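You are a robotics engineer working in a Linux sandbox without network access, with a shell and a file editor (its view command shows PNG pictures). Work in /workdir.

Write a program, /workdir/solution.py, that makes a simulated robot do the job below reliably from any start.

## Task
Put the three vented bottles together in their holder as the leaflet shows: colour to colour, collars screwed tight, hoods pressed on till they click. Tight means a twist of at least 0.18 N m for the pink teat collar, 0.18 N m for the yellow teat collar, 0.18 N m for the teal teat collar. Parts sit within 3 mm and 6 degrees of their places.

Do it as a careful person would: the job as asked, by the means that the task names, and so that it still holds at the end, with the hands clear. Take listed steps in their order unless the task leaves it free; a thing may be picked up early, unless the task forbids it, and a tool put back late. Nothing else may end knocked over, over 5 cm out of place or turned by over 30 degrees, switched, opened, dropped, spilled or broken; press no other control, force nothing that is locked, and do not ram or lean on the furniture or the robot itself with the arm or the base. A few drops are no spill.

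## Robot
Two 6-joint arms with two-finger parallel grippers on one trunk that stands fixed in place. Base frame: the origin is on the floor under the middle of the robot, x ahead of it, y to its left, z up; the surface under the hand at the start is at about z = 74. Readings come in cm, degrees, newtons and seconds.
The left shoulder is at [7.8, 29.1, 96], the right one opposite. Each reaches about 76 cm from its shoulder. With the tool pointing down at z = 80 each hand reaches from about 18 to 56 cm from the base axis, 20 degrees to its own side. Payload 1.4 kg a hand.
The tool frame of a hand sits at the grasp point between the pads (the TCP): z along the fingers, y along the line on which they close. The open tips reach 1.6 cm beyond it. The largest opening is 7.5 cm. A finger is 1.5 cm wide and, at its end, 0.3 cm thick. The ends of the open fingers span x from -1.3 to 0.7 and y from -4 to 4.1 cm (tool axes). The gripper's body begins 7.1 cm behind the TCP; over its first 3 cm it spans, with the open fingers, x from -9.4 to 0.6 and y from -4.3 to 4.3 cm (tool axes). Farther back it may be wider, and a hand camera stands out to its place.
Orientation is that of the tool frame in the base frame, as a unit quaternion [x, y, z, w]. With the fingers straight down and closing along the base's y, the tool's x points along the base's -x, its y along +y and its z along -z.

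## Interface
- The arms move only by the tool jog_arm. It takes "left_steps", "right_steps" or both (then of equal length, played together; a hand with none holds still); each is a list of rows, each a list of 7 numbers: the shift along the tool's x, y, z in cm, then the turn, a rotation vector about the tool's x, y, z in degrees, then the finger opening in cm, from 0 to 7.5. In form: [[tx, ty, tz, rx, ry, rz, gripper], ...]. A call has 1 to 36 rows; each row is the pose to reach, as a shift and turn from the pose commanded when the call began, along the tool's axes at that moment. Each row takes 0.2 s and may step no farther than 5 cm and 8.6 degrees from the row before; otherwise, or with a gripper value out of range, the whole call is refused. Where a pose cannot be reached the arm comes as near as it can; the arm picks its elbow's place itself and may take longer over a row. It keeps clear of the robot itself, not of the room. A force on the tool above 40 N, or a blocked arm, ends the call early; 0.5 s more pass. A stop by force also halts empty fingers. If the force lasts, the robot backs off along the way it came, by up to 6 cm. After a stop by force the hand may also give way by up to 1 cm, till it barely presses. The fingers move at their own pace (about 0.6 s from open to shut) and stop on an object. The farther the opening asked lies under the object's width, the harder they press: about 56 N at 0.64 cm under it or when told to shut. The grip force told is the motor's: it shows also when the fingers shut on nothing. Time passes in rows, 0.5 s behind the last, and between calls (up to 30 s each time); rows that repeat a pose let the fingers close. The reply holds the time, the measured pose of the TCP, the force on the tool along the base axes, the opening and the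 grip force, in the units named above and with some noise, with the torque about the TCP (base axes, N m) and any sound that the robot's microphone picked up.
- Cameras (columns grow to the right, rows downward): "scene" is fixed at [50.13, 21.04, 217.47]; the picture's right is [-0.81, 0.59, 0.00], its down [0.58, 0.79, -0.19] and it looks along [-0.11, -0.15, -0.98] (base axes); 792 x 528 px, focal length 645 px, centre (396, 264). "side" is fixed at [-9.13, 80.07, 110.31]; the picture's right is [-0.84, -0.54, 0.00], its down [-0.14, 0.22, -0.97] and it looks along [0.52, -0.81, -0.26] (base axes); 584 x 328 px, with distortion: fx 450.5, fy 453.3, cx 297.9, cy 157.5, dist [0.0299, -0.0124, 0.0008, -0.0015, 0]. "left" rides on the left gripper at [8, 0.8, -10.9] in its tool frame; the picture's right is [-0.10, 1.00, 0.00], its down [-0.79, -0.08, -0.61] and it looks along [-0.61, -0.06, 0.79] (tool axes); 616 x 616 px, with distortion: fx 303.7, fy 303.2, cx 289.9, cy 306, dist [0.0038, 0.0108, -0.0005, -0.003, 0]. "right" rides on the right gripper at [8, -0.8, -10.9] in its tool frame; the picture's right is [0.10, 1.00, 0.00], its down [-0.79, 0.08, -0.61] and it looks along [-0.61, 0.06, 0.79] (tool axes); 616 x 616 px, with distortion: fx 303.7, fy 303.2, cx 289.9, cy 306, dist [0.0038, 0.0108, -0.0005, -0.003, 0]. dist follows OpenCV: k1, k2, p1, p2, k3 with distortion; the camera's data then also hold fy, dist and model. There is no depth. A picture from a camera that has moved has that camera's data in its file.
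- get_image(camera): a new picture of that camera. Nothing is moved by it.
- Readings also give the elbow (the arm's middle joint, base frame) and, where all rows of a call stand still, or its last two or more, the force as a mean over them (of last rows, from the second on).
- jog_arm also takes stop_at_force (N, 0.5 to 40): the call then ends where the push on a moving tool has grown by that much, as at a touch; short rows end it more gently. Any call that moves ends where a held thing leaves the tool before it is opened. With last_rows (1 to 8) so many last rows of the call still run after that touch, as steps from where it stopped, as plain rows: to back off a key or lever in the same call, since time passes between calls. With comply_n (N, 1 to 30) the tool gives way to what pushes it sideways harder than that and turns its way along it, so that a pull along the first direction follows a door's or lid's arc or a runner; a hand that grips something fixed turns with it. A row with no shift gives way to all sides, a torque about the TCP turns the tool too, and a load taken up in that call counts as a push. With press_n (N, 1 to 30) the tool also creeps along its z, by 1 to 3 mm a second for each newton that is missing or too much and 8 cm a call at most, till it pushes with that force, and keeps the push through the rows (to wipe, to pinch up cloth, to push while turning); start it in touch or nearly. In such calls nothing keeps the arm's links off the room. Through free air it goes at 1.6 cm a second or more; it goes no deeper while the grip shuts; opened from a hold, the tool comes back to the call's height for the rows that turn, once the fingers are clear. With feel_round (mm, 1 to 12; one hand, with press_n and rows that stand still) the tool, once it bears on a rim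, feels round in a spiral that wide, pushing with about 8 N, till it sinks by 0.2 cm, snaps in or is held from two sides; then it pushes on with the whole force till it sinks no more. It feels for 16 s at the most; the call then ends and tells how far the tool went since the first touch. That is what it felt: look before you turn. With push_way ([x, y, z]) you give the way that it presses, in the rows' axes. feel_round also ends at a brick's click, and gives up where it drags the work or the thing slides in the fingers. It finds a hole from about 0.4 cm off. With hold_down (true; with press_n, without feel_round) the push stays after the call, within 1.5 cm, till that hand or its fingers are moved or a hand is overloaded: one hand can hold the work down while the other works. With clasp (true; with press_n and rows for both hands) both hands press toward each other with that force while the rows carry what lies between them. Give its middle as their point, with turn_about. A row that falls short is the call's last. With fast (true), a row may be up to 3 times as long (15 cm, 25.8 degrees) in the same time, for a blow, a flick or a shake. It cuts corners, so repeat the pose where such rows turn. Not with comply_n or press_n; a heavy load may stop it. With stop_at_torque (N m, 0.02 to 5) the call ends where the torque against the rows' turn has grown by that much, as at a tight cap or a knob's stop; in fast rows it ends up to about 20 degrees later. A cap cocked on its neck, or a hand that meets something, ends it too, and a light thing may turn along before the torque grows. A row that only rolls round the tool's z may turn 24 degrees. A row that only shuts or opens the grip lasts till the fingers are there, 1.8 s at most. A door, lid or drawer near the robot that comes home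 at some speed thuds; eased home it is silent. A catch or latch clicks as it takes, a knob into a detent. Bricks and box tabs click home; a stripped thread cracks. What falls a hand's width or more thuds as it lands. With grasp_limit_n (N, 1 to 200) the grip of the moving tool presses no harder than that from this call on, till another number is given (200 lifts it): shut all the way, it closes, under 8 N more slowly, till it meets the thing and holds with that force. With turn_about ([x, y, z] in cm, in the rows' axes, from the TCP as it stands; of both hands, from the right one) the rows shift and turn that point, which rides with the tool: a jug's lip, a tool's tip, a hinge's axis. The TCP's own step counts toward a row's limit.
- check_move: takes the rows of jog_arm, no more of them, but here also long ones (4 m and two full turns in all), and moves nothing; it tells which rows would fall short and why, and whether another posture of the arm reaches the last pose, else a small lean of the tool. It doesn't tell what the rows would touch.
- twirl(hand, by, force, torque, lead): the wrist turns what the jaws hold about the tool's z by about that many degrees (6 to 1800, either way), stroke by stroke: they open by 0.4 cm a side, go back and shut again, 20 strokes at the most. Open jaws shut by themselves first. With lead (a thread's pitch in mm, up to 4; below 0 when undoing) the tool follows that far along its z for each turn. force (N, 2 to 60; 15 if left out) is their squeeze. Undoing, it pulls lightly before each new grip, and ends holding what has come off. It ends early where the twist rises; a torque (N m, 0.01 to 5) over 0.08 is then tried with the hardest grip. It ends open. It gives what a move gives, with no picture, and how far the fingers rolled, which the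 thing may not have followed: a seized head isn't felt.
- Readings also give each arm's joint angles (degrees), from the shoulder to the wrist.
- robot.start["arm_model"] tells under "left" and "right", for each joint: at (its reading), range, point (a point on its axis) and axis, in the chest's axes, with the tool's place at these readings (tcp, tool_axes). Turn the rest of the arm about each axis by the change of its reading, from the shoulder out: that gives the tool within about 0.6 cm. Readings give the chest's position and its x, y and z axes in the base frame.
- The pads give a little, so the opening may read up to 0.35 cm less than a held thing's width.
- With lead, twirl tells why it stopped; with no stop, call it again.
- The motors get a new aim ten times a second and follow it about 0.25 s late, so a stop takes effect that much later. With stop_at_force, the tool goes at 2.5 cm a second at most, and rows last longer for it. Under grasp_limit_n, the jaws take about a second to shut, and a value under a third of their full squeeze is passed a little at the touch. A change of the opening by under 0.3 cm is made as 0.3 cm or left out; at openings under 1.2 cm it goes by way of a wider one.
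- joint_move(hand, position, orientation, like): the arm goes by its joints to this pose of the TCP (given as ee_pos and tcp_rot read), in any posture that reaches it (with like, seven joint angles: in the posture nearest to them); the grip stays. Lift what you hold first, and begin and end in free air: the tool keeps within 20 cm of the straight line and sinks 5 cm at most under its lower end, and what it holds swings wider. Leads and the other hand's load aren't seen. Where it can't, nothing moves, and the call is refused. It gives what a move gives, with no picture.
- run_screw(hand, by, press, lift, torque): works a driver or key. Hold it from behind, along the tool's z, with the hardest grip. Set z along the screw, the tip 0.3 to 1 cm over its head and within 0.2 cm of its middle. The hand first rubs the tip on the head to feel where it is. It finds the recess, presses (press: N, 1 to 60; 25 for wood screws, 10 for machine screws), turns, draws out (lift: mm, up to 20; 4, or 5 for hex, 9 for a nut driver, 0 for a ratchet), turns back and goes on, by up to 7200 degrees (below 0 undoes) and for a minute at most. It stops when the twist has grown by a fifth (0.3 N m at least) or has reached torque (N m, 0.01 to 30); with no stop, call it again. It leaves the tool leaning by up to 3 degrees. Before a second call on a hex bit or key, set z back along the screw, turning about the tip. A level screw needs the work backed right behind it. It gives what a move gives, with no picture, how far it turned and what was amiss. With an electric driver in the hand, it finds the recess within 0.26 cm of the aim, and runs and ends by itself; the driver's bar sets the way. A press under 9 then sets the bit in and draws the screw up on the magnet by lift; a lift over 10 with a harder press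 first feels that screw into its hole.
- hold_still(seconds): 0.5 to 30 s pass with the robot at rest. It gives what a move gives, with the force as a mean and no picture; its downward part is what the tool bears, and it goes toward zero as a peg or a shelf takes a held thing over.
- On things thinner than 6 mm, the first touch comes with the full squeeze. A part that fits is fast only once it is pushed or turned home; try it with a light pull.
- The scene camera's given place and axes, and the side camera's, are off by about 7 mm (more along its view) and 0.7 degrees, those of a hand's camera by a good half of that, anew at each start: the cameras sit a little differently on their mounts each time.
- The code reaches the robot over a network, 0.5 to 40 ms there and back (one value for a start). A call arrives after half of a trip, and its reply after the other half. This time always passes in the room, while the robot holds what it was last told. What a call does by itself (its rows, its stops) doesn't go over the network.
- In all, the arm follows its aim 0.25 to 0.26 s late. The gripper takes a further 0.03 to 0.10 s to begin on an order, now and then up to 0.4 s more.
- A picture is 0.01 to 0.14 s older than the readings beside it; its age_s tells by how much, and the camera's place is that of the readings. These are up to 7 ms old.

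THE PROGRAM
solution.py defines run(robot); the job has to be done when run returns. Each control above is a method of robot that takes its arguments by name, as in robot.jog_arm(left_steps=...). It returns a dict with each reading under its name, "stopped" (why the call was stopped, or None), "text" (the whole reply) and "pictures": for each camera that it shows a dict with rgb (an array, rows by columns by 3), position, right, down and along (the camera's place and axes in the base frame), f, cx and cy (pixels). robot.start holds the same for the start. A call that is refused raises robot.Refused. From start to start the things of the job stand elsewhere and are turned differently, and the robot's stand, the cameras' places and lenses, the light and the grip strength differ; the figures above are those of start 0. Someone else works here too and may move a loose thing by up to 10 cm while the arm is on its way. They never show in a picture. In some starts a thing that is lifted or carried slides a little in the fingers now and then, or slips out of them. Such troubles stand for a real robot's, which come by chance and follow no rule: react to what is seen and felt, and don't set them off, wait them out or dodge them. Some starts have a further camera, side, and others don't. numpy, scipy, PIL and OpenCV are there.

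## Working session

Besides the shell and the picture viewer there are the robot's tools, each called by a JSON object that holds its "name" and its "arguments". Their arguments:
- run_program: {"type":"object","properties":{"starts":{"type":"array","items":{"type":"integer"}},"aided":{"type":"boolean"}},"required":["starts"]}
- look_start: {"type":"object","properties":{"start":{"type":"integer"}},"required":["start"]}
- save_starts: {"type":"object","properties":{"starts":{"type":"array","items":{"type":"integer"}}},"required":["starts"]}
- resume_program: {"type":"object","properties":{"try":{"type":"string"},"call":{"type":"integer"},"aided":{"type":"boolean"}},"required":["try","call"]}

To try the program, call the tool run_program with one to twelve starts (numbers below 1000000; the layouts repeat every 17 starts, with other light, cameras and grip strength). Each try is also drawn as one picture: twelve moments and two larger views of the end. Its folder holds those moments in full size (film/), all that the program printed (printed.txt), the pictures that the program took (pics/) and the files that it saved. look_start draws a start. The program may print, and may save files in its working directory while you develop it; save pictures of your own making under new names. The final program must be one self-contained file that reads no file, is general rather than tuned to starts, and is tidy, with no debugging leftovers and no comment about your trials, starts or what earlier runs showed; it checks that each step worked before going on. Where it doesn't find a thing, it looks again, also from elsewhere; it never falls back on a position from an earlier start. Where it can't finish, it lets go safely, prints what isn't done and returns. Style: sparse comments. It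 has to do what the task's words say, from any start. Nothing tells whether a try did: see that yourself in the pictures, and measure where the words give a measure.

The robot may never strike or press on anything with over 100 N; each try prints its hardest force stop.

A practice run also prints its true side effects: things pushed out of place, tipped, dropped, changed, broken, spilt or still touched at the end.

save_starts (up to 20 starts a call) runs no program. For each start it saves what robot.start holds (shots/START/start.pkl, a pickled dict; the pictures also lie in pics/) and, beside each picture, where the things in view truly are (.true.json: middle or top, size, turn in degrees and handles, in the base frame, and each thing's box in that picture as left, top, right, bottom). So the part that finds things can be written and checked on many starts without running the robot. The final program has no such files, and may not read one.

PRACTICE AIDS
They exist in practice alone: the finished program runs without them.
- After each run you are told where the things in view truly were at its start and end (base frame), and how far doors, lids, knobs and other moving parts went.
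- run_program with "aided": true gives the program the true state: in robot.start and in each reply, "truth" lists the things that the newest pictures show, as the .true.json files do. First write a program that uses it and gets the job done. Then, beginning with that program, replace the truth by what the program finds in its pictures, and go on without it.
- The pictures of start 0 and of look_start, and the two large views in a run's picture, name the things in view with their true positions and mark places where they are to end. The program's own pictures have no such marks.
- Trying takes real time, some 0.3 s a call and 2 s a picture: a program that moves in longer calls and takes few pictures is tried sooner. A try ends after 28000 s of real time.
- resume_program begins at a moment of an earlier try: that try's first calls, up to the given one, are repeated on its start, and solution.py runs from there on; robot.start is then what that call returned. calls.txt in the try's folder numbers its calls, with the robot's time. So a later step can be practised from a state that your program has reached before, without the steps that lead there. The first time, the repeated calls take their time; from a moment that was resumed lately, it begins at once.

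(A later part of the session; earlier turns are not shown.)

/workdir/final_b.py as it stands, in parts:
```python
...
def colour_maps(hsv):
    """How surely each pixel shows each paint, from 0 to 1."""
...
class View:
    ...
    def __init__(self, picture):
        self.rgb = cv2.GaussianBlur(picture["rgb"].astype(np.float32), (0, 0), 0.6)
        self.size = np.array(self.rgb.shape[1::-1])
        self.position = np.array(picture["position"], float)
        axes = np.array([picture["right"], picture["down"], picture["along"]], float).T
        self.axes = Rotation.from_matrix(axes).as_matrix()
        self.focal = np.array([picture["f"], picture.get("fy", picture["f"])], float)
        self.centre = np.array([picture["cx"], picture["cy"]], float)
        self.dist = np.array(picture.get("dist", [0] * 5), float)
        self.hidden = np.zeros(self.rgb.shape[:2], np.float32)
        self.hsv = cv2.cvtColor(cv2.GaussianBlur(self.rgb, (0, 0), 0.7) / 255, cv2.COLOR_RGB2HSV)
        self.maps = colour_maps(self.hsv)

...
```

{"name": "run_program", "arguments": {"starts": [130,131,132,133,134,135,136,137,138,139,145,143]}}

```text
start 130: the program ran to its end; ended at 1177 s after 688 calls; force stops 0; side effects: none; picture: runs/044_start130/film.png
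truly, at the start (base frame, cm): bottle holder middle [37.4, 3.8, 75.8], turned -101.0 degrees; pink vented bottle middle [43.2, 35.8, 79.2], turned -133.0 degrees; vent tube middle [53.1, 38.7, 80.2], turned -78.0 degrees; yellow vented bottle middle [35.5, 21.0, 79.2], turned -81.0 degrees; vent tube middle [54.3, 33.3, 80.2], turned -78.0 degrees; teal vented bottle middle [29.6, 40.6, 79.2], turned -86.0 degrees; vent tube middle [55.5, 27.9, 80.2], turned -78.0 degrees; pink teat collar middle [41.8, -25.5, 76.6], turned -11.0 degrees; pink bottle hood middle [40.9, -15.4, 76.3], turned -5.0 degrees; yellow teat collar middle [26.4, -15.1, 76.6], turned 31.0 degrees; yellow bottle hood middle [48.9, -34.5, 76.3], turned -16.0 degrees; teal teat collar middle [22.6, -22.8, 76.6], turned 0.0 degrees; teal bottle hood middle [60.8, -13.8, 76.3], turned 13.0 degrees; drying stand middle [54.3, 33.3, 78.8], turned -78.0 degrees
truly, at the end (base frame, cm): bottle holder middle [37.4, 3.8, 75.8], turned -101.0 degrees; pink vented bottle middle [38.8, 11.8, 80.3], turned 96.0 degrees; vent tube middle [38.9, 11.8, 82.0], turned -179.0 degrees; yellow vented bottle middle [37.3, 3.9, 80.3], turned 161.0 degrees; vent tube middle [35.8, -4.0, 82.0], turned -61.0 degrees; teal vented bottle middle [35.9, -4.0, 80.3], turned -137.0 degrees; vent tube middle [37.4, 3.9, 82.0], turned 170.0 degrees; pink teat collar middle [38.8, 11.8, 86.9], turned 83.0 degrees; pink bottle hood middle [38.8, 11.8, 88.0], turned 26.0 degrees; yellow teat collar middle [37.3, 3.9, 86.9], turned 58.0 degrees; yellow bottle hood middle [37.3, 3.9, 88.0], turned 30.0 degrees; teal teat collar middle [35.9, -4.0, 86.9], turned 79.0 degrees; teal bottle hood middle [35.9, -4.0, 88.0], turned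 37.0 degrees; drying stand middle [54.1, 33.4, 78.8], turned -77.0 degrees
All three bottles are put together.

start 131: the program ran to its end; ended at 1134 s after 664 calls; force stops 0; side effects: none; picture: runs/044_start131/film.png
truly, at the start (base frame, cm): bottle holder middle [44.2, 2.2, 75.8], turned -111.0 degrees; pink vented bottle middle [37.6, 37.0, 79.2], turned -96.0 degrees; vent tube middle [57.6, 34.3, 80.2], turned -96.0 degrees; yellow vented bottle middle [29.5, 25.3, 79.2], turned -110.0 degrees; vent tube middle [57.0, 28.8, 80.2], turned -96.0 degrees; teal vented bottle middle [30.3, 39.3, 79.2], turned -88.0 degrees; vent tube middle [56.4, 23.4, 80.2], turned -96.0 degrees; pink teat collar middle [28.4, -33.9, 76.6], turned -20.0 degrees; pink bottle hood middle [47.8, -16.0, 76.3], turned 15.0 degrees; yellow teat collar middle [32.4, -17.0, 76.6], turned 1.0 degrees; yellow bottle hood middle [46.4, -32.3, 76.3], turned -1.0 degrees; teal teat collar middle [36.7, -24.1, 76.6], turned -9.0 degrees; teal bottle hood middle [55.6, -26.3, 76.3], turned -16.0 degrees; drying stand middle [57.0, 28.8, 78.8], turned -96.0 degrees
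truly, at the end (base frame, cm): bottle holder middle [44.2, 2.2, 75.8], turned -111.0 degrees; pink vented bottle middle [47.1, 9.6, 80.3], turned 109.0 degrees; vent tube middle [44.3, 2.2, 82.0], turned 154.0 degrees; yellow vented bottle middle [44.2, 2.2, 80.3], turned 149.0 degrees; vent tube middle [41.4, -5.3, 82.0], turned -135.0 degrees; teal vented bottle middle [41.3, -5.3, 80.3], turned -117.0 degrees; vent tube middle [47.0, 9.5, 82.0], turned 175.0 degrees; pink teat collar middle [47.1, 9.6, 86.9], turned 116.0 degrees; pink bottle hood middle [47.1, 9.6, 88.0], turned 41.0 degrees; yellow teat collar middle [44.2, 2.2, 86.9], turned -6.0 degrees; yellow bottle hood middle [44.2, 2.2, 88.0], turned 34.0 degrees; teal teat collar middle [41.3, -5.3, 86.9], turned 110.0 degrees; teal bottle hood middle [41.3, -5.3, 88.0], turned 16.0 degrees; drying stand middle [56.7, 29.1, 78.8], turned -96.0 degrees
All three bottles are put together.

start 132: the program ran to its end; ended at 1099 s after 638 calls; force stops 0; side effects: none; picture: runs/044_start132/film.png
truly, at the start (base frame, cm): bottle holder middle [41.8, 5.5, 75.8], turned -108.0 degrees; pink vented bottle middle [42.1, 35.9, 79.2], turned -151.0 degrees; vent tube middle [59.0, 37.0, 80.2], turned -73.0 degrees; yellow vented bottle middle [33.0, 24.1, 79.2], turned -80.0 degrees; vent tube middle [60.6, 31.7, 80.2], turned -73.0 degrees; teal vented bottle middle [26.0, 32.3, 79.2], turned -44.0 degrees; vent tube middle [62.2, 26.5, 80.2], turned -73.0 degrees; pink teat collar middle [29.5, -31.6, 76.6], turned 13.0 degrees; pink bottle hood middle [50.0, -17.6, 76.3], turned 13.0 degrees; yellow teat collar middle [27.9, -16.4, 76.6], turned 9.0 degrees; yellow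 bottle hood middle [44.6, -35.9, 76.3], turned 38.0 degrees; teal teat collar middle [38.3, -18.4, 76.6], turned -28.0 degrees; teal bottle hood middle [40.6, -26.0, 76.3], turned 4.0 degrees; leaflet middle [69.4, -6.8, 87.3], turned -76.0 degrees
truly, at the end (base frame, cm): bottle holder middle [41.8, 5.5, 75.8], turned -108.0 degrees; pink vented bottle middle [44.2, 13.1, 80.3], turned 55.0 degrees; vent tube middle [44.2, 13.0, 82.0], turned -172.0 degrees; yellow vented bottle middle [41.7, 5.6, 80.3], turned 134.0 degrees; vent tube middle [41.7, 5.5, 82.0], turned 158.0 degrees; teal vented bottle middle [39.4, -2.2, 80.3], turned -166.0 degrees; vent tube middle [39.5, -2.2, 82.0], turned -155.0 degrees; pink teat collar middle [44.2, 13.1, 86.9], turned 155.0 degrees; pink bottle hood middle [44.2, 13.1, 88.0], turned 55.0 degrees; yellow teat collar middle [41.7, 5.6, 86.9], turned 22.0 degrees; yellow bottle hood middle [41.7, 5.6, 88.0], turned 80.0 degrees; teal teat collar middle [39.4, -2.2, 86.9], turned 41.0 degrees; teal bottle hood middle [39.4, -2.2, 88.0], turned 27.0 degrees; drying stand middle [60.0, 31.9, 78.8], turned -73.0 degrees
All three bottles are put together.

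start 133: the program ran to its end; ended at 1089 s after 628 calls; force stops 0; side effects: none; picture: runs/044_start133/film.png
truly, at the start (base frame, cm): bottle holder middle [38.7, 3.3, 75.8], turned -110.0 degrees; pink vented bottle middle [37.4, 35.3, 79.2], turned -127.0 degrees; vent tube middle [59.8, 38.9, 80.2], turned -118.0 degrees; yellow vented bottle middle [36.0, 21.0, 79.2], turned -93.0 degrees; vent tube middle [57.2, 34.1, 80.2], turned -118.0 degrees; teal vented bottle middle [28.7, 35.9, 79.2], turned -71.0 degrees; vent tube middle [54.6, 29.2, 80.2], turned -118.0 degrees; pink teat collar middle [26.7, -35.1, 76.6], turned 5.0 degrees; pink bottle hood middle [46.7, -14.1, 76.3], turned 33.0 degrees; yellow teat collar middle [36.4, -15.8, 76.6], turned 7.0 degrees; yellow bottle hood middle [33.6, -31.5, 76.3], turned -12.0 degrees; teal teat collar middle [24.0, -22.8, 76.6], turned 31.0 degrees; teal bottle hood middle [42.8, -23.3, 76.3], turned -24.0 degrees; drying stand middle [57.2, 34.1, 78.8], turned -118.0 degrees; leaflet middle [68.4, -1.1, 87.3], turned -98.0 degrees
truly, at the end (base frame, cm): bottle holder middle [38.7, 3.3, 75.8], turned -110.0 degrees; pink vented bottle middle [41.5, 10.9, 80.3], turned 91.0 degrees; vent tube middle [41.6, 10.8, 82.0], turned 138.0 degrees; yellow vented bottle middle [38.7, 3.3, 80.3], turned 138.0 degrees; vent tube middle [36.2, -4.2, 82.0], turned 178.0 degrees; teal vented bottle middle [36.1, -4.2, 80.3], turned -153.0 degrees; vent tube middle [38.7, 3.3, 82.0], turned 126.0 degrees; pink teat collar middle [41.5, 10.9, 86.9], turned 29.0 degrees; pink bottle hood middle [41.5, 10.9, 88.0], turned 50.0 degrees; yellow teat collar middle [38.7, 3.3, 86.9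], turned 66.0 degrees; yellow bottle hood middle [38.7, 3.3, 88.0], turned 4.0 degrees; teal teat collar middle [36.1, -4.2, 86.9], turned 129.0 degrees; teal bottle hood middle [36.1, -4.2, 88.0], turned -2.0 degrees; drying stand middle [57.1, 34.3, 78.8], turned -117.0 degrees
All three bottles are put together.

start 134: the program ran to its end; ended at 1048 s after 613 calls; force stops 0; side effects: none; picture: runs/044_start134/film.png
truly, at the start (base frame, cm): bottle holder middle [43.5, 0.2, 75.8], turned -62.0 degrees; pink vented bottle middle [39.7, 37.2, 79.2], turned -96.0 degrees; vent tube middle [49.2, 38.5, 80.2], turned -93.0 degrees; yellow vented bottle middle [38.5, 22.5, 79.2], turned -117.0 degrees; vent tube middle [48.9, 33.1, 80.2], turned -93.0 degrees; teal vented bottle middle [25.5, 27.8, 79.2], turned -41.0 degrees; vent tube middle [48.6, 27.6, 80.2], turned -93.0 degrees; pink teat collar middle [32.3, -34.2, 76.6], turned 21.0 degrees; pink bottle hood middle [51.8, -16.8, 76.3], turned 5.0 degrees; yellow teat collar middle [28.9, -14.5, 76.6], turned -18.0 degrees; yellow bottle hood middle [49.5, -32.3, 76.3], turned -27.0 degrees; teal teat collar middle [32.6, -22.0, 76.6], turned -2.0 degrees; teal bottle hood middle [61.1, -22.7, 76.3], turned 22.0 degrees; drying stand middle [48.9, 33.1, 78.8], turned -93.0 degrees
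truly, at the end (base frame, cm): bottle holder middle [43.5, 0.2, 75.8], turned -62.0 degrees; pink vented bottle middle [39.7, 7.1, 80.3], turned -146.0 degrees; vent tube middle [39.8, 7.1, 82.0], turned -136.0 degrees; yellow vented bottle middle [43.4, 0.2, 80.3], turned -155.0 degrees; vent tube middle [48.8, 33.2, 80.2], turned -70.0 degrees; teal vented bottle middle [47.2, -6.9, 80.3], turned 3.0 degrees; vent tube middle [43.3, 0.2, 82.0], turned -172.0 degrees; pink teat collar middle [39.7, 7.1, 86.9], turned -160.0 degrees; pink bottle hood middle [39.7, 7.1, 88.0], turned 68.0 degrees; yellow teat collar middle [43.4, 0.2, 86.9], turned 128.0 degrees; yellow bottle hood middle [43.4, 0.2, 88.0], turned 39.0 degrees; teal teat collar middle [32.6, -22.0, 76.6], turned -2.0 degrees; teal bottle hood middle [61.1, -22.7, 76.3], turned 22.0 degrees; drying stand middle [48.9, 33.2, 78.8], turned -93.0 degrees
A step went wrong: the vent for the teal bottle is not seen in the hand.
A step went wrong: the vent for the teal bottle is not seen in the hand.
A step went wrong: the vent for the teal bottle is not seen in the hand.
A step went wrong: the vent for the teal bottle is not seen in the hand.
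A step went wrong: the vent for the teal bottle is not seen in the hand.
Not done: the vent for the teal bottle is not in its place; the teal collar is not in its place; the teal hood is not in its place.

start 135: the program ran to its end; ended at 1111 s after 655 calls; force stops 0; side effects: none; picture: runs/044_start135/film.png
truly, at the start (base frame, cm): bottle holder middle [39.5, 1.0, 75.8], turned -93.0 degrees; pink vented bottle middle [40.1, 25.7, 79.2], turned -84.0 degrees; vent tube middle [52.4, 36.6, 80.2], turned -97.0 degrees; yellow vented bottle middle [30.3, 21.3, 79.2], turned -56.0 degrees; vent tube middle [51.8, 31.1, 80.2], turned -97.0 degrees; teal vented bottle middle [36.8, 35.3, 79.2], turned -67.0 degrees; vent tube middle [51.1, 25.7, 80.2], turned -97.0 degrees; pink teat collar middle [33.6, -33.2, 76.6], turned 30.0 degrees; pink bottle hood middle [52.9, -17.7, 76.3], turned 28.0 degrees; yellow teat collar middle [24.3, -14.1, 76.6], turned -14.0 degrees; yellow bottle hood middle [52.4, -34.3, 76.3], turned 23.0 degrees; teal teat collar middle [37.2, -20.0, 76.6], turned 17.0 degrees; teal bottle hood middle [49.3, -27.0, 76.3], turned 11.0 degrees; drying stand middle [51.8, 31.1, 78.8], turned -97.0 degrees
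truly, at the end (base frame, cm): bottle holder middle [39.5, 1.0, 75.8], turned -93.0 degrees; pink vented bottle middle [39.8, 9.0, 80.3], turned 175.0 degrees; vent tube middle [39.8, 9.0, 82.0], turned 169.0 degrees; yellow vented bottle middle [39.4, 1.1, 80.3], turned -121.0 degrees; vent tube middle [39.2, -6.9, 82.0], turned 164.0 degrees; teal vented bottle middle [39.1, -6.9, 80.3], turned -124.0 degrees; vent tube middle [39.4, 1.0, 82.0], turned -178.0 degrees; pink teat collar middle [39.8, 9.0, 86.9], turned 157.0 degrees; pink bottle hood middle [39.8, 9.0, 88.0], turned 63.0 degrees; yellow teat collar middle [39.4, 1.1, 86.9], turned 14.0 degrees; yellow bottle hood middle [39.4, 1.1, 88.0], turned 102.0 degrees; teal teat collar middle [39.1, -6.9, 86.9], turned 163.0 degrees; teal bottle hood middle [39.1, -6.9, 88.0], turned 54.0 degrees; drying stand middle [51.6, 31.2, 78.8], turned -97.0 degrees
All three bottles are put together.

start 136: the program ran to its end; ended at 1077 s after 629 calls; force stops 0; side effects: none; picture: runs/044_start136/film.png
truly, at the start (base frame, cm): bottle holder middle [43.8, 3.2, 75.8], turned -118.0 degrees; pink vented bottle middle [38.4, 27.5, 79.2], turned -104.0 degrees; vent tube middle [47.6, 40.5, 80.2], turned -91.0 degrees; yellow vented bottle middle [26.8, 21.9, 79.2], turned -70.0 degrees; vent tube middle [47.6, 35.0, 80.2], turned -91.0 degrees; teal vented bottle middle [25.9, 36.5, 79.2], turned -63.0 degrees; vent tube middle [47.5, 29.5, 80.2], turned -91.0 degrees; pink teat collar middle [22.6, -25.9, 76.6], turned -4.0 degrees; pink bottle hood middle [42.6, -14.4, 76.3], turned -16.0 degrees; yellow teat collar middle [31.8, -15.1, 76.6], turned 30.0 degrees; yellow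 bottle hood middle [50.1, -35.3, 76.3], turned -37.0 degrees; teal teat collar middle [31.9, -26.9, 76.6], turned -22.0 degrees; teal bottle hood middle [52.9, -21.4, 76.3], turned 18.0 degrees; drying stand middle [47.6, 35.0, 78.8], turned -91.0 degrees; leaflet middle [68.9, 6.5, 87.3], turned -86.0 degrees
truly, at the end (base frame, cm): bottle holder middle [43.8, 3.2, 75.8], turned -118.0 degrees; pink vented bottle middle [47.5, 10.2, 80.3], turned -171.0 degrees; vent tube middle [43.8, 3.3, 82.0], turned 135.0 degrees; yellow vented bottle middle [43.9, 3.3, 80.3], turned -168.0 degrees; vent tube middle [39.9, -3.8, 82.0], turned 138.0 degrees; teal vented bottle middle [40.0, -3.8, 80.3], turned 153.0 degrees; vent tube middle [47.6, 10.2, 82.0], turned -107.0 degrees; pink teat collar middle [47.5, 10.2, 86.9], turned 58.0 degrees; pink bottle hood middle [47.5, 10.2, 88.0], turned -26.0 degrees; yellow teat collar middle [43.9, 3.3, 86.9], turned 62.0 degrees; yellow bottle hood middle [43.9, 3.3, 88.0], turned -3.0 degrees; teal teat collar middle [40.0, -3.8, 86.9], turned 82.0 degrees; teal bottle hood middle [40.0, -3.8, 88.0], turned 36.0 degrees; drying stand middle [47.4, 35.2, 78.8], turned -90.0 degrees
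All three bottles are put together.

start 137: the program ran to its end; ended at 1086 s after 634 calls; force stops 0; side effects: none; picture: runs/044_start137/film.png
truly, at the start (base frame, cm): bottle holder middle [46.0, 2.3, 75.8], turned -94.0 degrees; pink vented bottle middle [37.4, 34.7, 79.2], turned -112.0 degrees; vent tube middle [48.8, 31.6, 80.2], turned -84.0 degrees; yellow vented bottle middle [30.7, 26.6, 79.2], turned -94.0 degrees; vent tube middle [49.4, 26.2, 80.2], turned -84.0 degrees; teal vented bottle middle [25.0, 38.0, 79.2], turned -89.0 degrees; vent tube middle [50.0, 20.7, 80.2], turned -84.0 degrees; pink teat collar middle [36.6, -38.4, 76.6], turned -9.0 degrees; pink bottle hood middle [43.9, -16.9, 76.3], turned 6.0 degrees; yellow teat collar middle [34.0, -15.3, 76.6], turned 37.0 degrees; yellow bottle hood middle [37.7, -25.0, 76.3], turned 1.0 degrees; teal teat collar middle [25.9, -23.0, 76.6], turned 19.0 degrees; teal bottle hood middle [54.7, -24.1, 76.3], turned 11.0 degrees; drying stand middle [49.4, 26.2, 78.8], turned -84.0 degrees; leaflet middle [70.7, 4.3, 87.3], turned -78.0 degrees
truly, at the end (base frame, cm): bottle holder middle [46.0, 2.3, 75.8], turned -94.0 degrees; pink vented bottle middle [46.5, 10.3, 80.3], turned 117.0 degrees; vent tube middle [45.5, -5.5, 82.0], turned -108.0 degrees; yellow vented bottle middle [45.9, 2.3, 80.3], turned -180.0 degrees; vent tube middle [46.5, 10.2, 82.0], turned -158.0 degrees; teal vented bottle middle [45.5, -5.6, 80.3], turned 145.0 degrees; vent tube middle [46.0, 2.3, 82.0], turned -134.0 degrees; pink teat collar middle [46.5, 10.3, 86.9], turned 124.0 degrees; pink bottle hood middle [46.5, 10.3, 88.0], turned 42.0 degrees; yellow teat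 collar middle [45.9, 2.3, 86.9], turned 112.0 degrees; yellow bottle hood middle [45.9, 2.3, 88.0], turned 41.0 degrees; teal teat collar middle [45.5, -5.6, 86.9], turned 119.0 degrees; teal bottle hood middle [45.5, -5.6, 88.0], turned 46.0 degrees; drying stand middle [49.4, 26.3, 78.8], turned -84.0 degrees
All three bottles are put together.

start 138: the program ran to its end; ended at 1147 s after 663 calls; force stops 0; side effects: none; picture: runs/044_start138/film.png
truly, at the start (base frame, cm): bottle holder middle [44.4, 5.9, 75.8], turned -76.0 degrees; pink vented bottle middle [41.4, 35.0, 79.2], turned -113.0 degrees; vent tube middle [53.6, 40.9, 80.2], turned -73.0 degrees; yellow vented bottle middle [25.2, 20.0, 79.2], turned -104.0 degrees; vent tube middle [55.3, 35.7, 80.2], turned -73.0 degrees; teal vented bottle middle [29.4, 36.7, 79.2], turned -63.0 degrees; vent tube middle [56.9, 30.4, 80.2], turned -73.0 degrees; pink teat collar middle [33.8, -33.4, 76.6], turned 26.0 degrees; pink bottle hood middle [51.9, -17.3, 76.3], turned 33.0 degrees; yellow teat collar middle [25.4, -10.2, 76.6], turned 37.0 degrees; yellow bottle hood middle [43.3, -36.2, 76.3], turned -32.0 degrees; teal teat collar middle [34.9, -19.4, 76.6], turned 39.0 degrees; teal bottle hood middle [49.8, -24.8, 76.3], turned 4.0 degrees; drying stand middle [55.3, 35.7, 78.8], turned -73.0 degrees; leaflet middle [70.0, -8.4, 87.3], turned -79.0 degrees
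truly, at the end (base frame, cm): bottle holder middle [44.4, 5.9, 75.8], turned -76.0 degrees; pink vented bottle middle [42.4, 13.6, 80.3], turned 154.0 degrees; vent tube middle [46.4, -2.0, 82.0], turned -114.0 degrees; yellow vented bottle middle [44.3, 6.0, 80.3], turned -125.0 degrees; vent tube middle [42.4, 13.6, 82.0], turned -145.0 degrees; teal vented bottle middle [46.4, -1.9, 80.3], turned -157.0 degrees; vent tube middle [44.4, 5.9, 82.0], turned -119.0 degrees; pink teat collar middle [42.4, 13.6, 86.9], turned -177.0 degrees; pink bottle hood middle [42.4, 13.6, 88.0], turned 46.0 degrees; yellow teat collar middle [44.3, 6.0, 86.9], turned 102.0 degrees; yellow bottle hood middle [44.3, 6.0, 88.0], turned 41.0 degrees; teal teat collar middle [46.4, -1.9, 86.9], turned 166.0 degrees; teal bottle hood middle [46.4, -1.9, 88.0], turned 51.0 degrees; drying stand middle [55.1, 35.7, 78.8], turned -72.0 degrees
All three bottles are put together.

start 139: the program ran to its end; ended at 1143 s after 671 calls; force stops 0; side effects: none; picture: runs/044_start139/film.png
truly, at the start (base frame, cm): bottle holder middle [36.6, 3.5, 75.8], turned -98.0 degrees; pink vented bottle middle [41.1, 34.8, 79.2], turned -149.0 degrees; vent tube middle [50.3, 32.3, 80.2], turned -83.0 degrees; yellow vented bottle middle [23.4, 20.4, 79.2], turned -84.0 degrees; vent tube middle [51.0, 26.9, 80.2], turned -83.0 degrees; teal vented bottle middle [29.5, 33.8, 79.2], turned -59.0 degrees; vent tube middle [51.7, 21.4, 80.2], turned -83.0 degrees; pink teat collar middle [29.7, -30.4, 76.6], turned 6.0 degrees; pink bottle hood middle [53.2, -10.3, 76.3], turned -33.0 degrees; yellow teat collar middle [36.1, -15.7, 76.6], turned -29.0 degrees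; yellow bottle hood middle [49.7, -34.0, 76.3], turned 16.0 degrees; teal teat collar middle [24.6, -17.5, 76.6], turned 14.0 degrees; teal bottle hood middle [60.9, -24.0, 76.3], turned -19.0 degrees; drying stand middle [51.0, 26.9, 78.8], turned -83.0 degrees; leaflet middle [70.7, 8.7, 87.3], turned -96.0 degrees
truly, at the end (base frame, cm): bottle holder middle [36.6, 3.5, 75.8], turned -98.0 degrees; pink vented bottle middle [37.6, 11.5, 80.3], turned 60.0 degrees; vent tube middle [35.3, -4.2, 82.0], turned 130.0 degrees; yellow vented bottle middle [36.5, 3.6, 80.3], turned -118.0 degrees; vent tube middle [37.6, 11.5, 82.0], turned 170.0 degrees; teal vented bottle middle [35.4, -4.3, 80.3], turned 90.0 degrees; vent tube middle [36.6, 3.6, 82.0], turned -156.0 degrees; pink teat collar middle [37.6, 11.5, 86.9], turned 126.0 degrees; pink bottle hood middle [37.6, 11.5, 88.0], turned -14.0 degrees; yellow teat collar middle [36.5, 3.6, 86.9], turned 43.0 degrees; yellow bottle hood middle [36.5, 3.6, 88.0], turned 68.0 degrees; teal teat collar middle [35.4, -4.3, 86.9], turned -28.0 degrees; teal bottle hood middle [35.4, -4.3, 88.0], turned 16.0 degrees; drying stand middle [50.9, 27.0, 78.8], turned -83.0 degrees
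All three bottles are put together.

start 145: the program ran to its end; ended at 1144 s after 671 calls; force stops 0; side effects: none; picture: runs/044_start145/film.png
truly, at the start (base frame, cm): bottle holder middle [39.5, 4.2, 75.8], turned -81.0 degrees; pink vented bottle middle [37.9, 37.9, 79.2], turned -99.0 degrees; vent tube middle [53.9, 41.4, 80.2], turned -99.0 degrees; yellow vented bottle middle [40.5, 29.8, 79.2], turned -101.0 degrees; vent tube middle [53.0, 36.0, 80.2], turned -99.0 degrees; teal vented bottle middle [28.1, 25.1, 79.2], turned -75.0 degrees; vent tube middle [52.2, 30.5, 80.2], turned -99.0 degrees; pink teat collar middle [24.5, -27.8, 76.6], turned -7.0 degrees; pink bottle hood middle [42.4, -14.2, 76.3], turned -4.0 degrees; yellow teat collar middle [25.0, -13.4, 76.6], turned 2.0 degrees; yellow bottle hood middle [32.0, -29.1, 76.3], turned -26.0 degrees; teal teat collar middle [22.5, -21.1, 76.6], turned -3.0 degrees; teal bottle hood middle [50.7, -17.5, 76.3], turned 9.0 degrees; drying stand middle [53.0, 36.0, 78.8], turned -99.0 degrees
truly, at the end (base frame, cm): bottle holder middle [39.5, 4.2, 75.8], turned -81.0 degrees; pink vented bottle middle [38.1, 12.2, 80.3], turned 135.0 degrees; vent tube middle [38.1, 12.1, 82.0], turned 146.0 degrees; yellow vented bottle middle [39.4, 4.2, 80.3], turned -152.0 degrees; vent tube middle [39.4, 4.3, 82.0], turned 160.0 degrees; teal vented bottle middle [40.9, -3.6, 80.3], turned -61.0 degrees; vent tube middle [40.9, -3.7, 82.0], turned -148.0 degrees; pink teat collar middle [38.1, 12.2, 86.9], turned 20.0 degrees; pink bottle hood middle [38.1, 12.2, 88.0], turned 44.0 degrees; yellow teat collar middle [39.4, 4.2, 86.9], turned 65.0 degrees;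 yellow bottle hood middle [39.4, 4.2, 88.0], turned 8.0 degrees; teal teat collar middle [40.9, -3.6, 86.9], turned 108.0 degrees; teal bottle hood middle [40.9, -3.6, 88.0], turned 49.0 degrees; drying stand middle [52.9, 36.2, 78.8], turned -99.0 degrees
All three bottles are put together.

start 143: the program ran to its end; ended at 1086 s after 644 calls; force stops 0; side effects: none; picture: runs/044_start143/film.png
truly, at the start (base frame, cm): bottle holder middle [44.0, 5.1, 75.8], turned -68.0 degrees; pink vented bottle middle [36.2, 35.6, 79.2], turned -98.0 degrees; vent tube middle [49.3, 41.9, 80.2], turned -74.0 degrees; yellow vented bottle middle [30.0, 21.9, 79.2], turned -96.0 degrees; vent tube middle [50.8, 36.6, 80.2], turned -74.0 degrees; teal vented bottle middle [25.9, 33.0, 79.2], turned -56.0 degrees; vent tube middle [52.3, 31.3, 80.2], turned -74.0 degrees; pink teat collar middle [39.9, -25.9, 76.6], turned -5.0 degrees; pink bottle hood middle [54.6, -13.6, 76.3], turned -7.0 degrees; yellow teat collar middle [23.8, -14.3, 76.6], turned 18.0 degrees; yellow bottle hood middle [54.6, -35.2, 76.3], turned 22.0 degrees; teal teat collar middle [33.9, -15.0, 76.6], turned -29.0 degrees; teal bottle hood middle [55.1, -22.3, 76.3], turned 25.0 degrees; drying stand middle [50.8, 36.6, 78.8], turned -74.0 degrees
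truly, at the end (base frame, cm): bottle holder middle [44.0, 5.1, 75.8], turned -68.0 degrees; pink vented bottle middle [40.9, 12.6, 80.3], turned -172.0 degrees; vent tube middle [41.0, 12.6, 82.0], turned -135.0 degrees; yellow vented bottle middle [43.8, 5.2, 80.3], turned -129.0 degrees; vent tube middle [43.8, 5.2, 82.0], turned 176.0 degrees; teal vented bottle middle [46.9, -2.2, 80.3], turned -136.0 degrees; vent tube middle [47.0, -2.1, 82.0], turned -96.0 degrees; pink teat collar middle [40.9, 12.6, 86.9], turned 138.0 degrees; pink bottle hood middle [40.9, 12.6, 88.0], turned 64.0 degrees; yellow teat collar middle [43.8, 5.2, 86.9], turned 73.0 degrees; yellow bottle hood middle [43.8, 5.2, 88.0], turned 111.0 degrees; teal teat collar middle [46.9, -2.2, 86.9], turned 148.0 degrees; teal bottle hood middle [46.9, -2.2, 88.0], turned 80.0 degrees; drying stand middle [50.6, 36.8, 78.8], turned -74.0 degrees
All three bottles are put together.
```

```bash
cd /workdir/runs/044_start134; ls; ls pics | wc -l; ls pics | grep png | tr '\n' ' '; head -5 calls.txt; grep -n "get_image" calls.txt | tr '\n' ';' | cut -c1-5000
```

```text
calls.txt
film
film.png
pics
printed.txt
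solution.py
280
000_left.png 000_right.png 000_scene.png 000_side.png 007_scene.png 009_left.png 012_left.png 014_left.png 017_left.png 019_left.png 022_left.png 024_left.png 026_left.png 032_right.png 034_right.png 036_right.png 039_right.png 041_right.png 044_right.png 046_right.png 048_right.png 052_scene.png 055_right.png 056_scene.png 062_left.png 065_left.png 069_left.png 073_left.png 082_left.png 085_right.png 091_left.png 092_right.png 098_left.png 099_right.png 106_left.png 107_right.png 113_left.png 121_left.png 125_right.png 127_left.png 128_right.png 135_left.png 136_right.png 142_left.png 150_left.png 153_right.png 156_left.png 157_right.png 164_left.png 165_right.png 171_left.png 179_left.png 182_right.png 193_scene.png 196_left.png 199_right.png 211_scene.png 219_left.png 230_left.png 234_right.png 244_scene.png 247_left.png 250_right.png 253_left.png 254_right.png 259_left.png 260_right.png 264_left.png 265_right.png 276_scene.png 284_left.png 295_left.png 298_right.png 308_scene.png 316_left.png 328_left.png 331_right.png 334_left.png 335_right.png 342_left.png 343_right.png 348_left.png 357_left.png 360_right.png 363_left.png 364_right.png 370_left.png 371_right.png 377_right.png 384_right.png 387_left.png 389_right.png 390_left.png 395_right.png 396_left.png 402_left.png 434_right.png 449_left.png 452_right.png 454_left.png 455_right.png 461_left.png 462_right.png 468_right.png 471_right.png 478_right.png 481_left.png 484_right.png 485_left.png 490_right.png 491_left.png 497_left.png 531_right.png 545_left.png 548_right.png 551_left.png 552_right.png 555_left.png 556_right.png 562_left.png 563_right.png 569_right.png 572_right.png 579_right.png 582_left.png 584_right.png 585_left.png 591_right.png 592_left.png 598_left.png 610_left.png 615_right.png 622_right.png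 626_left.png 631_right.png 632_left.png 638_right.png 639_left.png 644_left.png 659_left.png 1 0.1 s check_move
2 0.1 s check_move
3 0.2 s check_move
4 2.3 s jog_arm
5 2.4 s check_move
7:7 4.5 s get_image;9:9 8.9 s get_image;11:11 10.5 s get_image;13:13 13.1 s get_image;15:15 15.7 s get_image;17:17 19.5 s get_image;19:19 21.7 s get_image;21:21 24.5 s get_image;23:23 26.1 s get_image;27:27 38.4 s get_image;29:29 40.0 s get_image;31:31 42.6 s get_image;33:33 44.8 s get_image;35:35 48.6 s get_image;37:37 51.2 s get_image;39:39 54.0 s get_image;41:41 55.6 s get_image;44:44 64.1 s get_image;47:47 68.6 s get_image;48:48 69.5 s get_image;53:53 77.5 s get_image;56:56 80.7 s get_image;59:59 84.6 s get_image;62:62 91.6 s get_image;69:69 106.9 s get_image;72:72 112.5 s get_image;77:77 119.7 s get_image;78:78 119.8 s get_image;83:83 127.0 s get_image;84:84 127.1 s get_image;90:90 135.2 s get_image;91:91 135.2 s get_image;96:96 145.6 s get_image;103:103 157.4 s get_image;106:106 162.9 s get_image;108:108 164.9 s get_image;109:109 165.0 s get_image;115:115 172.9 s get_image;116:116 173.0 s get_image;121:121 184.1 s get_image;128:128 198.2 s get_image;131:131 203.6 s get_image;134:134 207.3 s get_image;135:135 207.3 s get_image;141:141 215.2 s get_image;142:142 215.3 s get_image;147:147 225.2 s get_image;154:154 238.5 s get_image;157:157 243.7 s get_image;167:167 259.1 s get_image;170:170 265.9 s get_image;173:173 271.7 s get_image;183:183 287.9 s get_image;191:191 300.8 s get_image;201:201 319.2 s get_image;204:204 324.6 s get_image;214:214 340.6 s get_image;217:217 347.4 s get_image;220:220 351.8 s get_image;223:223 355.6 s get_image;224:224 355.7 s get_image;228:228 364.8 s get_image;229:229 364.9 s get_image;233:233 370.6 s get_image;234:234 370.8 s get_image;244:244 385.6 s get_image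;252:252 398.8 s get_image;262:262 417.2 s get_image;265:265 422.1 s get_image;274:274 436.1 s get_image;282:282 449.5 s get_image;293:293 468.5 s get_image;296:296 473.6 s get_image;299:299 477.5 s get_image;300:300 477.7 s get_image;306:306 487.0 s get_image;307:307 487.2 s get_image;312:312 497.0 s get_image;320:320 511.2 s get_image;323:323 516.6 s get_image;326:326 520.4 s get_image;327:327 520.5 s get_image;333:333 529.6 s get_image;334:334 529.7 s get_image;339:339 541.4 s get_image;346:346 555.4 s get_image;349:349 559.5 s get_image;351:351 561.5 s get_image;352:352 561.6 s get_image;357:357 567.4 s get_image;358:358 567.5 s get_image;363:363 579.5 s get_image;393:393 668.0 s get_image;407:407 691.0 s get_image;410:410 696.3 s get_image;412:412 698.3 s get_image;413:413 698.4 s get_image;419:419 705.9 s get_image;420:420 706.0 s get_image;425:425 715.1 s get_image;428:428 719.1 s get_image;435:435 730.8 s get_image;438:438 735.3 s get_image;441:441 739.1 s get_image;442:442 739.2 s get_image;447:447 745.0 s get_image;448:448 745.1 s get_image;453:453 756.1 s get_image;485:485 847.3 s get_image;499:499 870.7 s get_image;502:502 876.2 s get_image;505:505 880.0 s get_image;506:506 880.0 s get_image;509:509 883.8 s get_image;510:510 883.9 s get_image;516:516 891.5 s get_image;517:517 891.6 s get_image;522:522 904.1 s get_image;525:525 907.8 s get_image;532:532 920.4 s get_image;535:535 924.5 s get_image;537:537 926.5 s get_image;538:538 926.6 s get_image;544:544 934.3 s get_image;545:545 934.4 s get_image;550:550 945.0 s get_image;562:562 965.2 s get_image;567:567 974.9 s get_image;574:574 987.7 s get_image;577:577 992.4 s get_image;582:582 999.6 s get_image;583:583 999.7 s get_image;589:589 1007.4 s get_image;590:590 1007.5 s get_image;595:595 1017.0 s get_image;610:610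 1041.9 s get_image;
```

View /workdir/runs/044_start134/film.png

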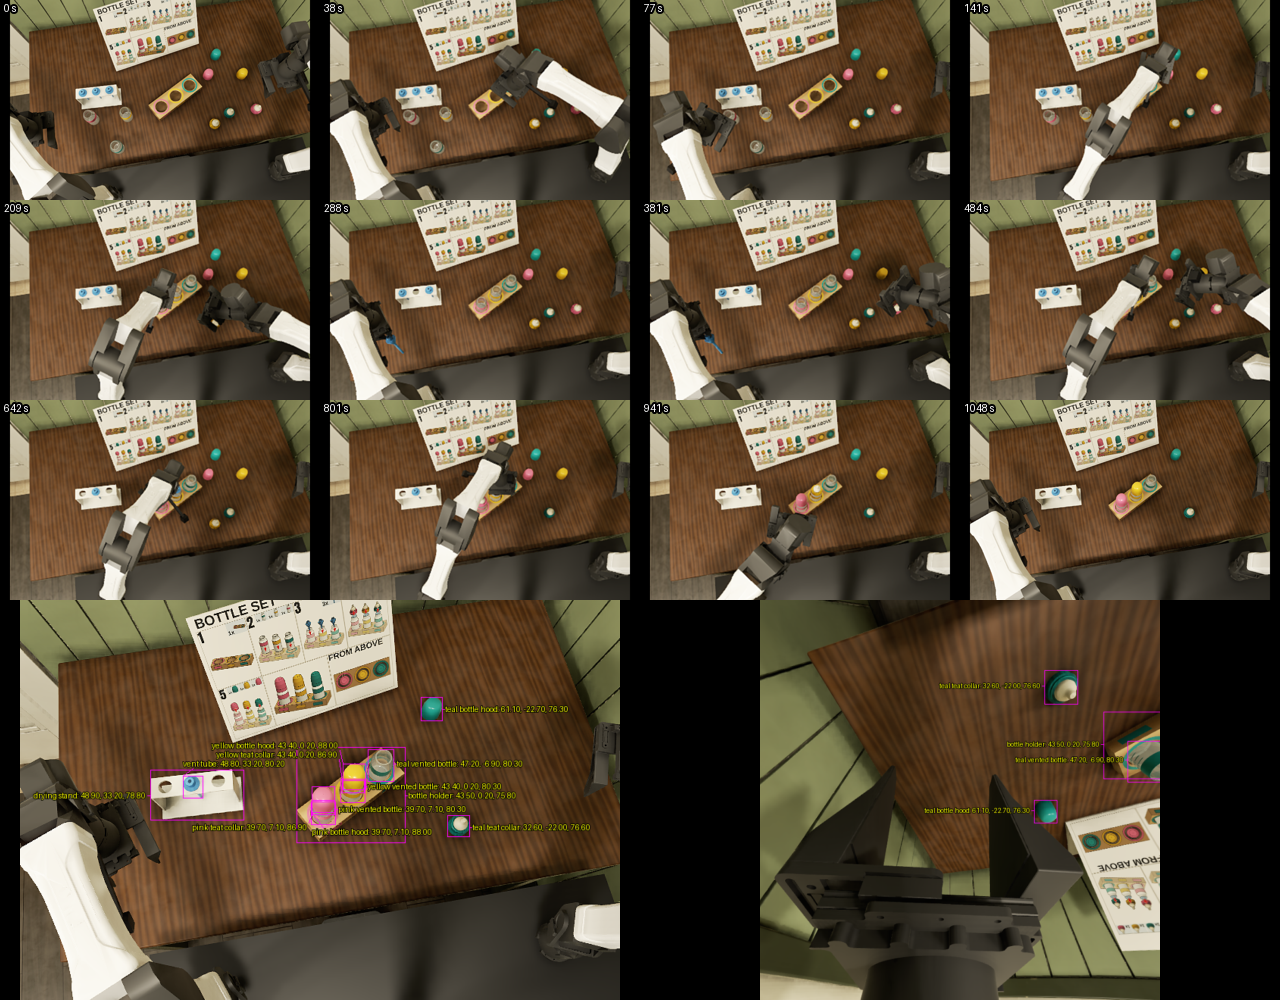

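```bash
cd /workdir/runs/044_start134/pics; python3 -c "
import cv2,numpy as np
L=['179_left','182_right','199_right','234_right','298_right','250_right']
im=[cv2.imread(n+'.png') for n in L]
cv2.imwrite('/workdir/view/a.png',np.vstack([np.hstack(im[:3]),np.hstack(im[3:])]))
"; cat /workdir/dev/load.py /workdir/dev/t_seat.py
```

```text
import glob,pickle,sys,os
for f in sorted(glob.glob('/workdir/dev/p[0-9]_*.py')): exec(compile(open(f).read(),f,'exec'))
np.set_printoptions(precision=2, suppress=True, linewidth=220)
def note(*a): print(*a)
class Run:
    def __init__(s,d):
        s.d=d if '/' in d else glob.glob(f'/workdir/runs/{d}*')[0]; s.L=pickle.load(open(s.d+'/log.pkl','rb')); s.log=s.L['log']; s.start=s.L['start'] or next(x for x in (pickle.load(open(f,'rb'))['start'] for f in sorted(glob.glob('/workdir/runs/*_start%s/log.pkl'%s.d.split('start')[-1]))) if x)
        s.files=sorted((f for f in glob.glob(s.d+'/pics/*.png') if not os.path.basename(f).startswith('000')),key=lambda f:int(os.path.basename(f).split('_')[0]))
        s.idx=[i for i,l in enumerate(s.log) if l[0]=='get_image']
        s.files=s.files[len(s.files)-len(s.idx):]
        s.arms={n:Arm(n,s.start) for n in ('left','right')}
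        s.by={int(os.path.basename(f).split('_')[0]):(f,i) for f,i in zip(s.files,s.idx)}
    def truth(s,n=None):
        T={t['name']:t for t in s.start.get('truth',[])}
        for l in s.log[:(s.by[n][1]+1 if n else 0)]:
            T.update({t['name']:t for t in l[2].get('truth',[])})
        return T
    def view(s,n,final=True):
        f,i=s.by[n]; name,kw,r,st=s.log[i]; cam=kw['camera']
        pic=dict(r['pictures'][cam]); pic['rgb']=cv2.imread(f)[...,::-1]
        if cam in s.arms:
            a=s.arms[cam]; k=s.log[-1][3][cam] if final else st[cam]
            a.joints=st[cam]['joints']; a.error=k['error']; a.mount=k['mount']; a.opening=st[cam]['opening']
            v=View(pic); a.mark(v); v.arm=a; v.tool=a.tool()
        else: v=View(pic)
        v.raw=pic['rgb']
        return v
def draw(v,items,centre=None,half=80,S=5):
    im=cv2.resize(np.ascontiguousarray(v.raw[...,::-1]),None,fx=S,fy=S,interpolation=cv2.INTER_CUBIC)
    im=(255*(im/255.)**0.7).astype(np.uint8)
    for px,col in items:
        for p in px: cv2.circle(im,tuple(np.round((p+.5)*S-.5).astype(int).clip(-9999,9999).tolist()),1,col,-1)
    if centre is not None:
        im=np.pad(im,((half*S,)*2,(half*S,)*2,(0,0))); c=np.round(centre*S).astype(int).clip(0,[im.shape[1]-2*half*S,im.shape[0]-2*half*S])
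        im=im[c[1]:c[1]+2*half*S,c[0]:c[0]+2*half*S]
    return im
def sheet(ims,cols,out='/workdir/view/a.png'):
    H=max(i.shape[0] for i in ims);W=max(i.shape[1] for i in ims)
    ims=[np.pad(i,((0,H-i.shape[0]),(0,W-i.shape[1]),(0,0))) for i in ims]
    while len(ims)%cols: ims.append(ims[0]*0)
    cv2.imwrite(out,np.vstack([np.hstack(ims[i:i+cols]) for i in range(0,len(ims),cols)]))

def off(*a): return ''
def mark(*a): pass
def turns(*a): return ''
def pic_at(r,call): return min(r.by,key=lambda k:abs(r.by[k][1]+1+r.L['first']-call))
exec(open('/workdir/dev/load.py').read())
exec(open('/workdir/dev/dbg.py').read().replace('def run(','def _run(').replace('def note(','def _note('))
def at(r,call):
    n=pic_at(r,call); i=r.by[n][1]; name,kw,rep,st=r.log[i]
    g=object.__new__(Job); g.__dict__.update(restore(st['rig']))
    for p in g.parts.values(): p.profile=p.kind.profile
    for a in g.arms: a.__dict__.setdefault('barred',[])
    class S: pass
    global SPY
    SPY=S(); SPY.V=rep.get('truth',[]); SPY.T=r.truth(n); SPY.rig=g; SPY.true=lambda name:[t for k,t in SPY.T.items() if name in k]
    pic=dict(rep['pictures'][kw['camera']]); pic['rgb']=cv2.imread(r.by[n][0])[...,::-1]; v=View(pic); v.raw=pic['rgb']
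    arm=getattr(g,kw['camera'],None)
    if arm: arm.mark(v)
    return g,arm,v
def over(v,p,col):
    ax=upright(p.axis); return [(v.project(e[0]@ax.T+p.foot),col) for e in contour(p.profile,p.paint,ax.T@(v.position-p.foot))]
```

View /workdir/view/a.png

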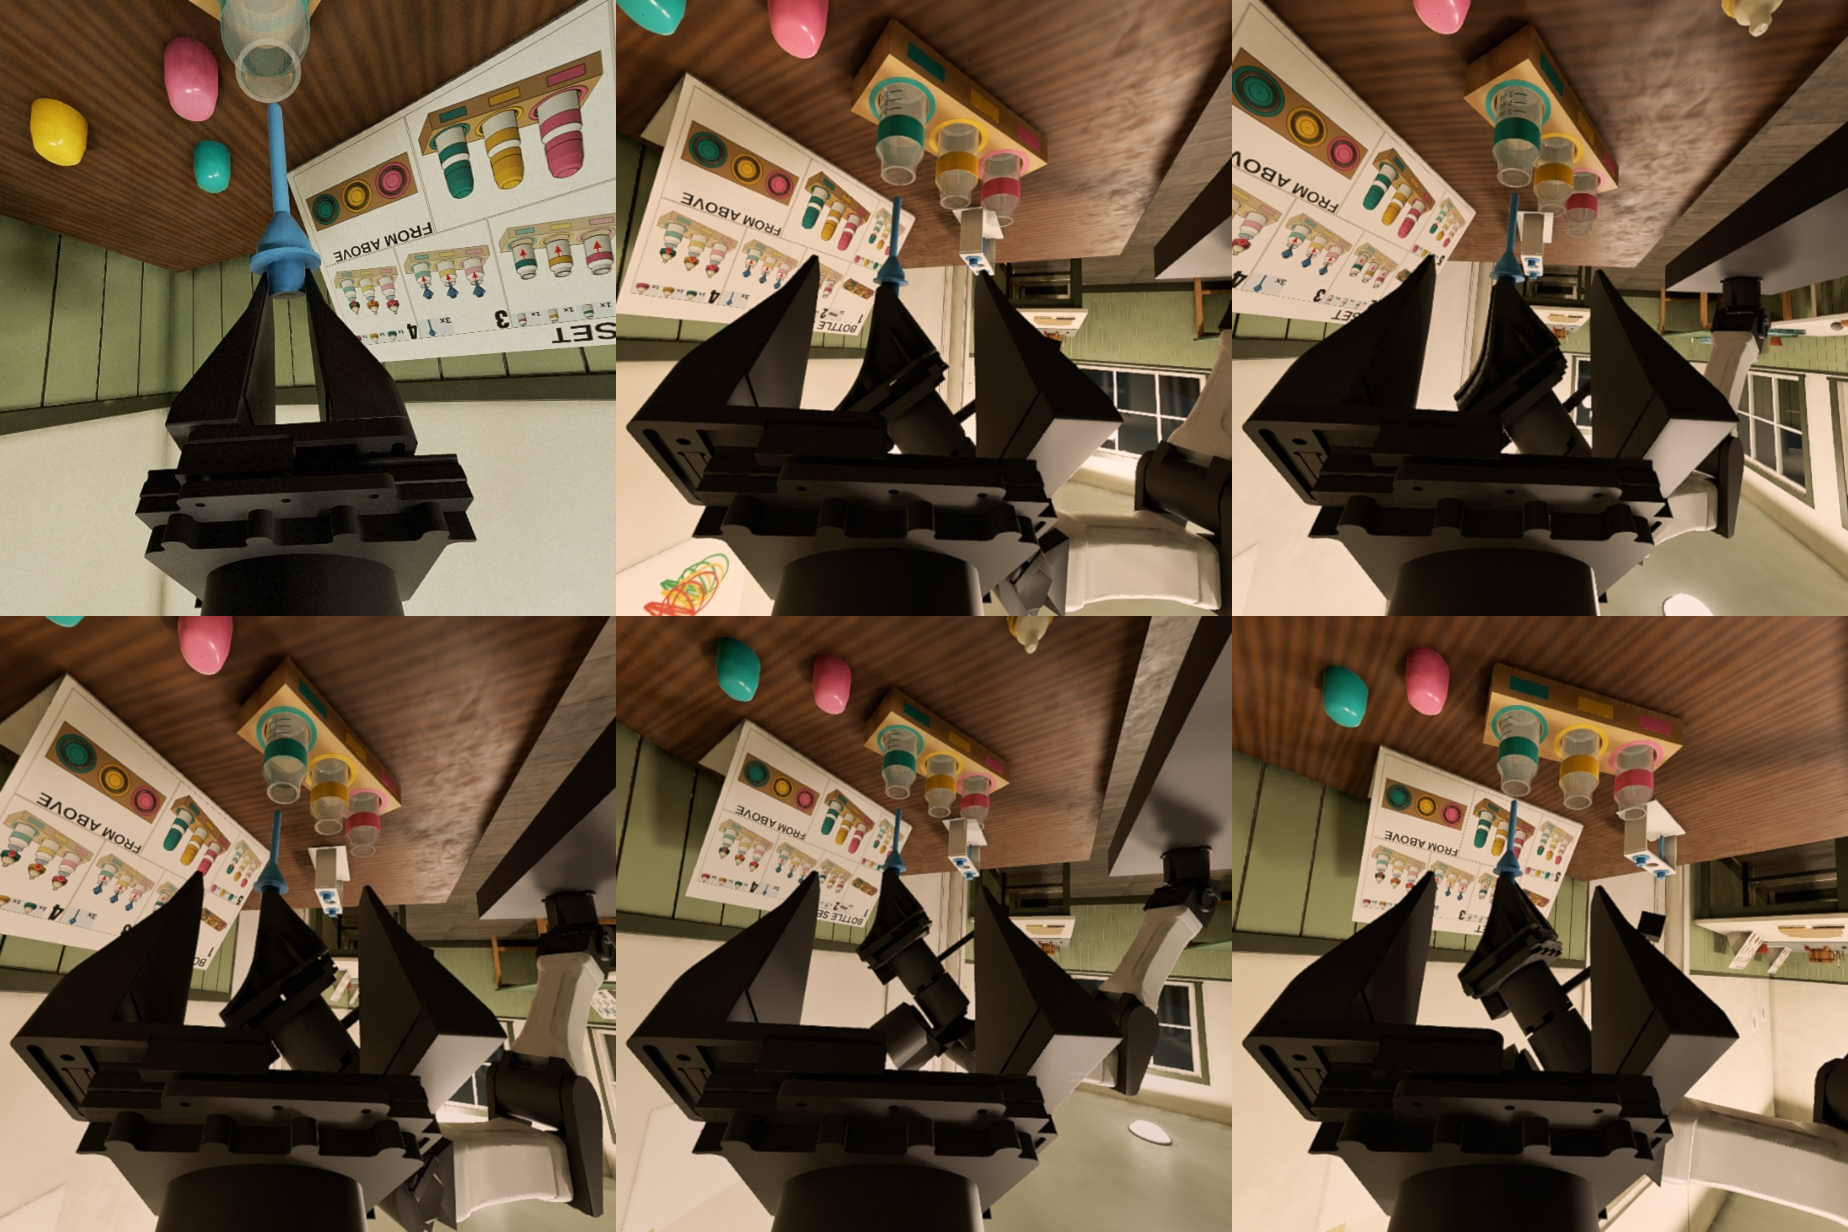

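```bash
cd /workdir/dev; cat > t_a.py <<'E'
exec(open('/workdir/dev/load.py').read())
import json
D='/workdir/runs/044_start134/pics/'
ims=[]
for n,c in (('182_right',(278,240)),('199_right',(278,240)),('234_right',(274,236)),('298_right',(280,226)),('250_right',(278,226)),('331_right',(278,226))):
    j=json.load(open(D+n+'.json')); 
    rgb=cv2.imread(D+n+'.png')[...,::-1]
    hsv=cv2.cvtColor(cv2.GaussianBlur(cv2.GaussianBlur(rgb.astype(np.float32),(0,0),0.6),(0,0),0.7)/255,cv2.COLOR_RGB2HSV)
    m=colour_maps(hsv)
    x,y=c; crop=lambda a:a[y-60:y+60,x-30:x+30]
    ims.append(np.vstack([cv2.resize(crop(rgb)[...,::-1],None,fx=4,fy=4,interpolation=0),cv2.resize(np.dstack([crop(m['blue']),crop(m['teal']),0*crop(m['blue'])])*255,None,fx=4,fy=4,interpolation=0).astype(np.uint8)]))
    if n=='182_right':
        for yy in (205,220,240,262,272): print(yy,[tuple(np.round(hsv[yy,xx],2)) for xx in range(275,286,2)])
cv2.imwrite('/workdir/view/a.png',np.hstack(ims))
print(j.keys())
E
python3 t_a.py | sed 's/np.float32//g'
```

```text
205 [((30.8), (0.22), (0.82)), ((41.84), (0.15), (0.43)), ((180.05), (0.25), (0.2)), ((194.03), (0.4), (0.24)), ((198.46), (0.27), (0.34)), ((22.71), (0.18), (0.32))]
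220 [((38.05), (0.34), (0.51)), ((131.74), (0.15), (0.22)), ((187.17), (0.39), (0.22)), ((193.98), (0.27), (0.34)), ((37.14), (0.07), (0.65)), ((29.1), (0.2), (0.91))]
240 [((148.77), (0.11), (0.3)), ((190.63), (0.41), (0.27)), ((195.2), (0.36), (0.36)), ((160.81), (0.04), (0.57)), ((30.59), (0.17), (0.87)), ((29.19), (0.23), (0.91))]
262 [((179.79), (0.39), (0.18)), ((180.86), (0.39), (0.17)), ((183.91), (0.37), (0.18)), ((174.56), (0.11), (0.22)), ((25.9), (0.32), (0.38)), ((25.47), (0.53), (0.48))]
272 [((180.97), (0.4), (0.19)), ((181.09), (0.39), (0.19)), ((182.71), (0.41), (0.2)), ((188.96), (0.45), (0.22)), ((194.44), (0.47), (0.28)), ((196.99), (0.38), (0.34))]
dict_keys(['position', 'right', 'down', 'along', 'f', 'cx', 'cy', 'fy', 'dist', 'model', 'age_s'])
```

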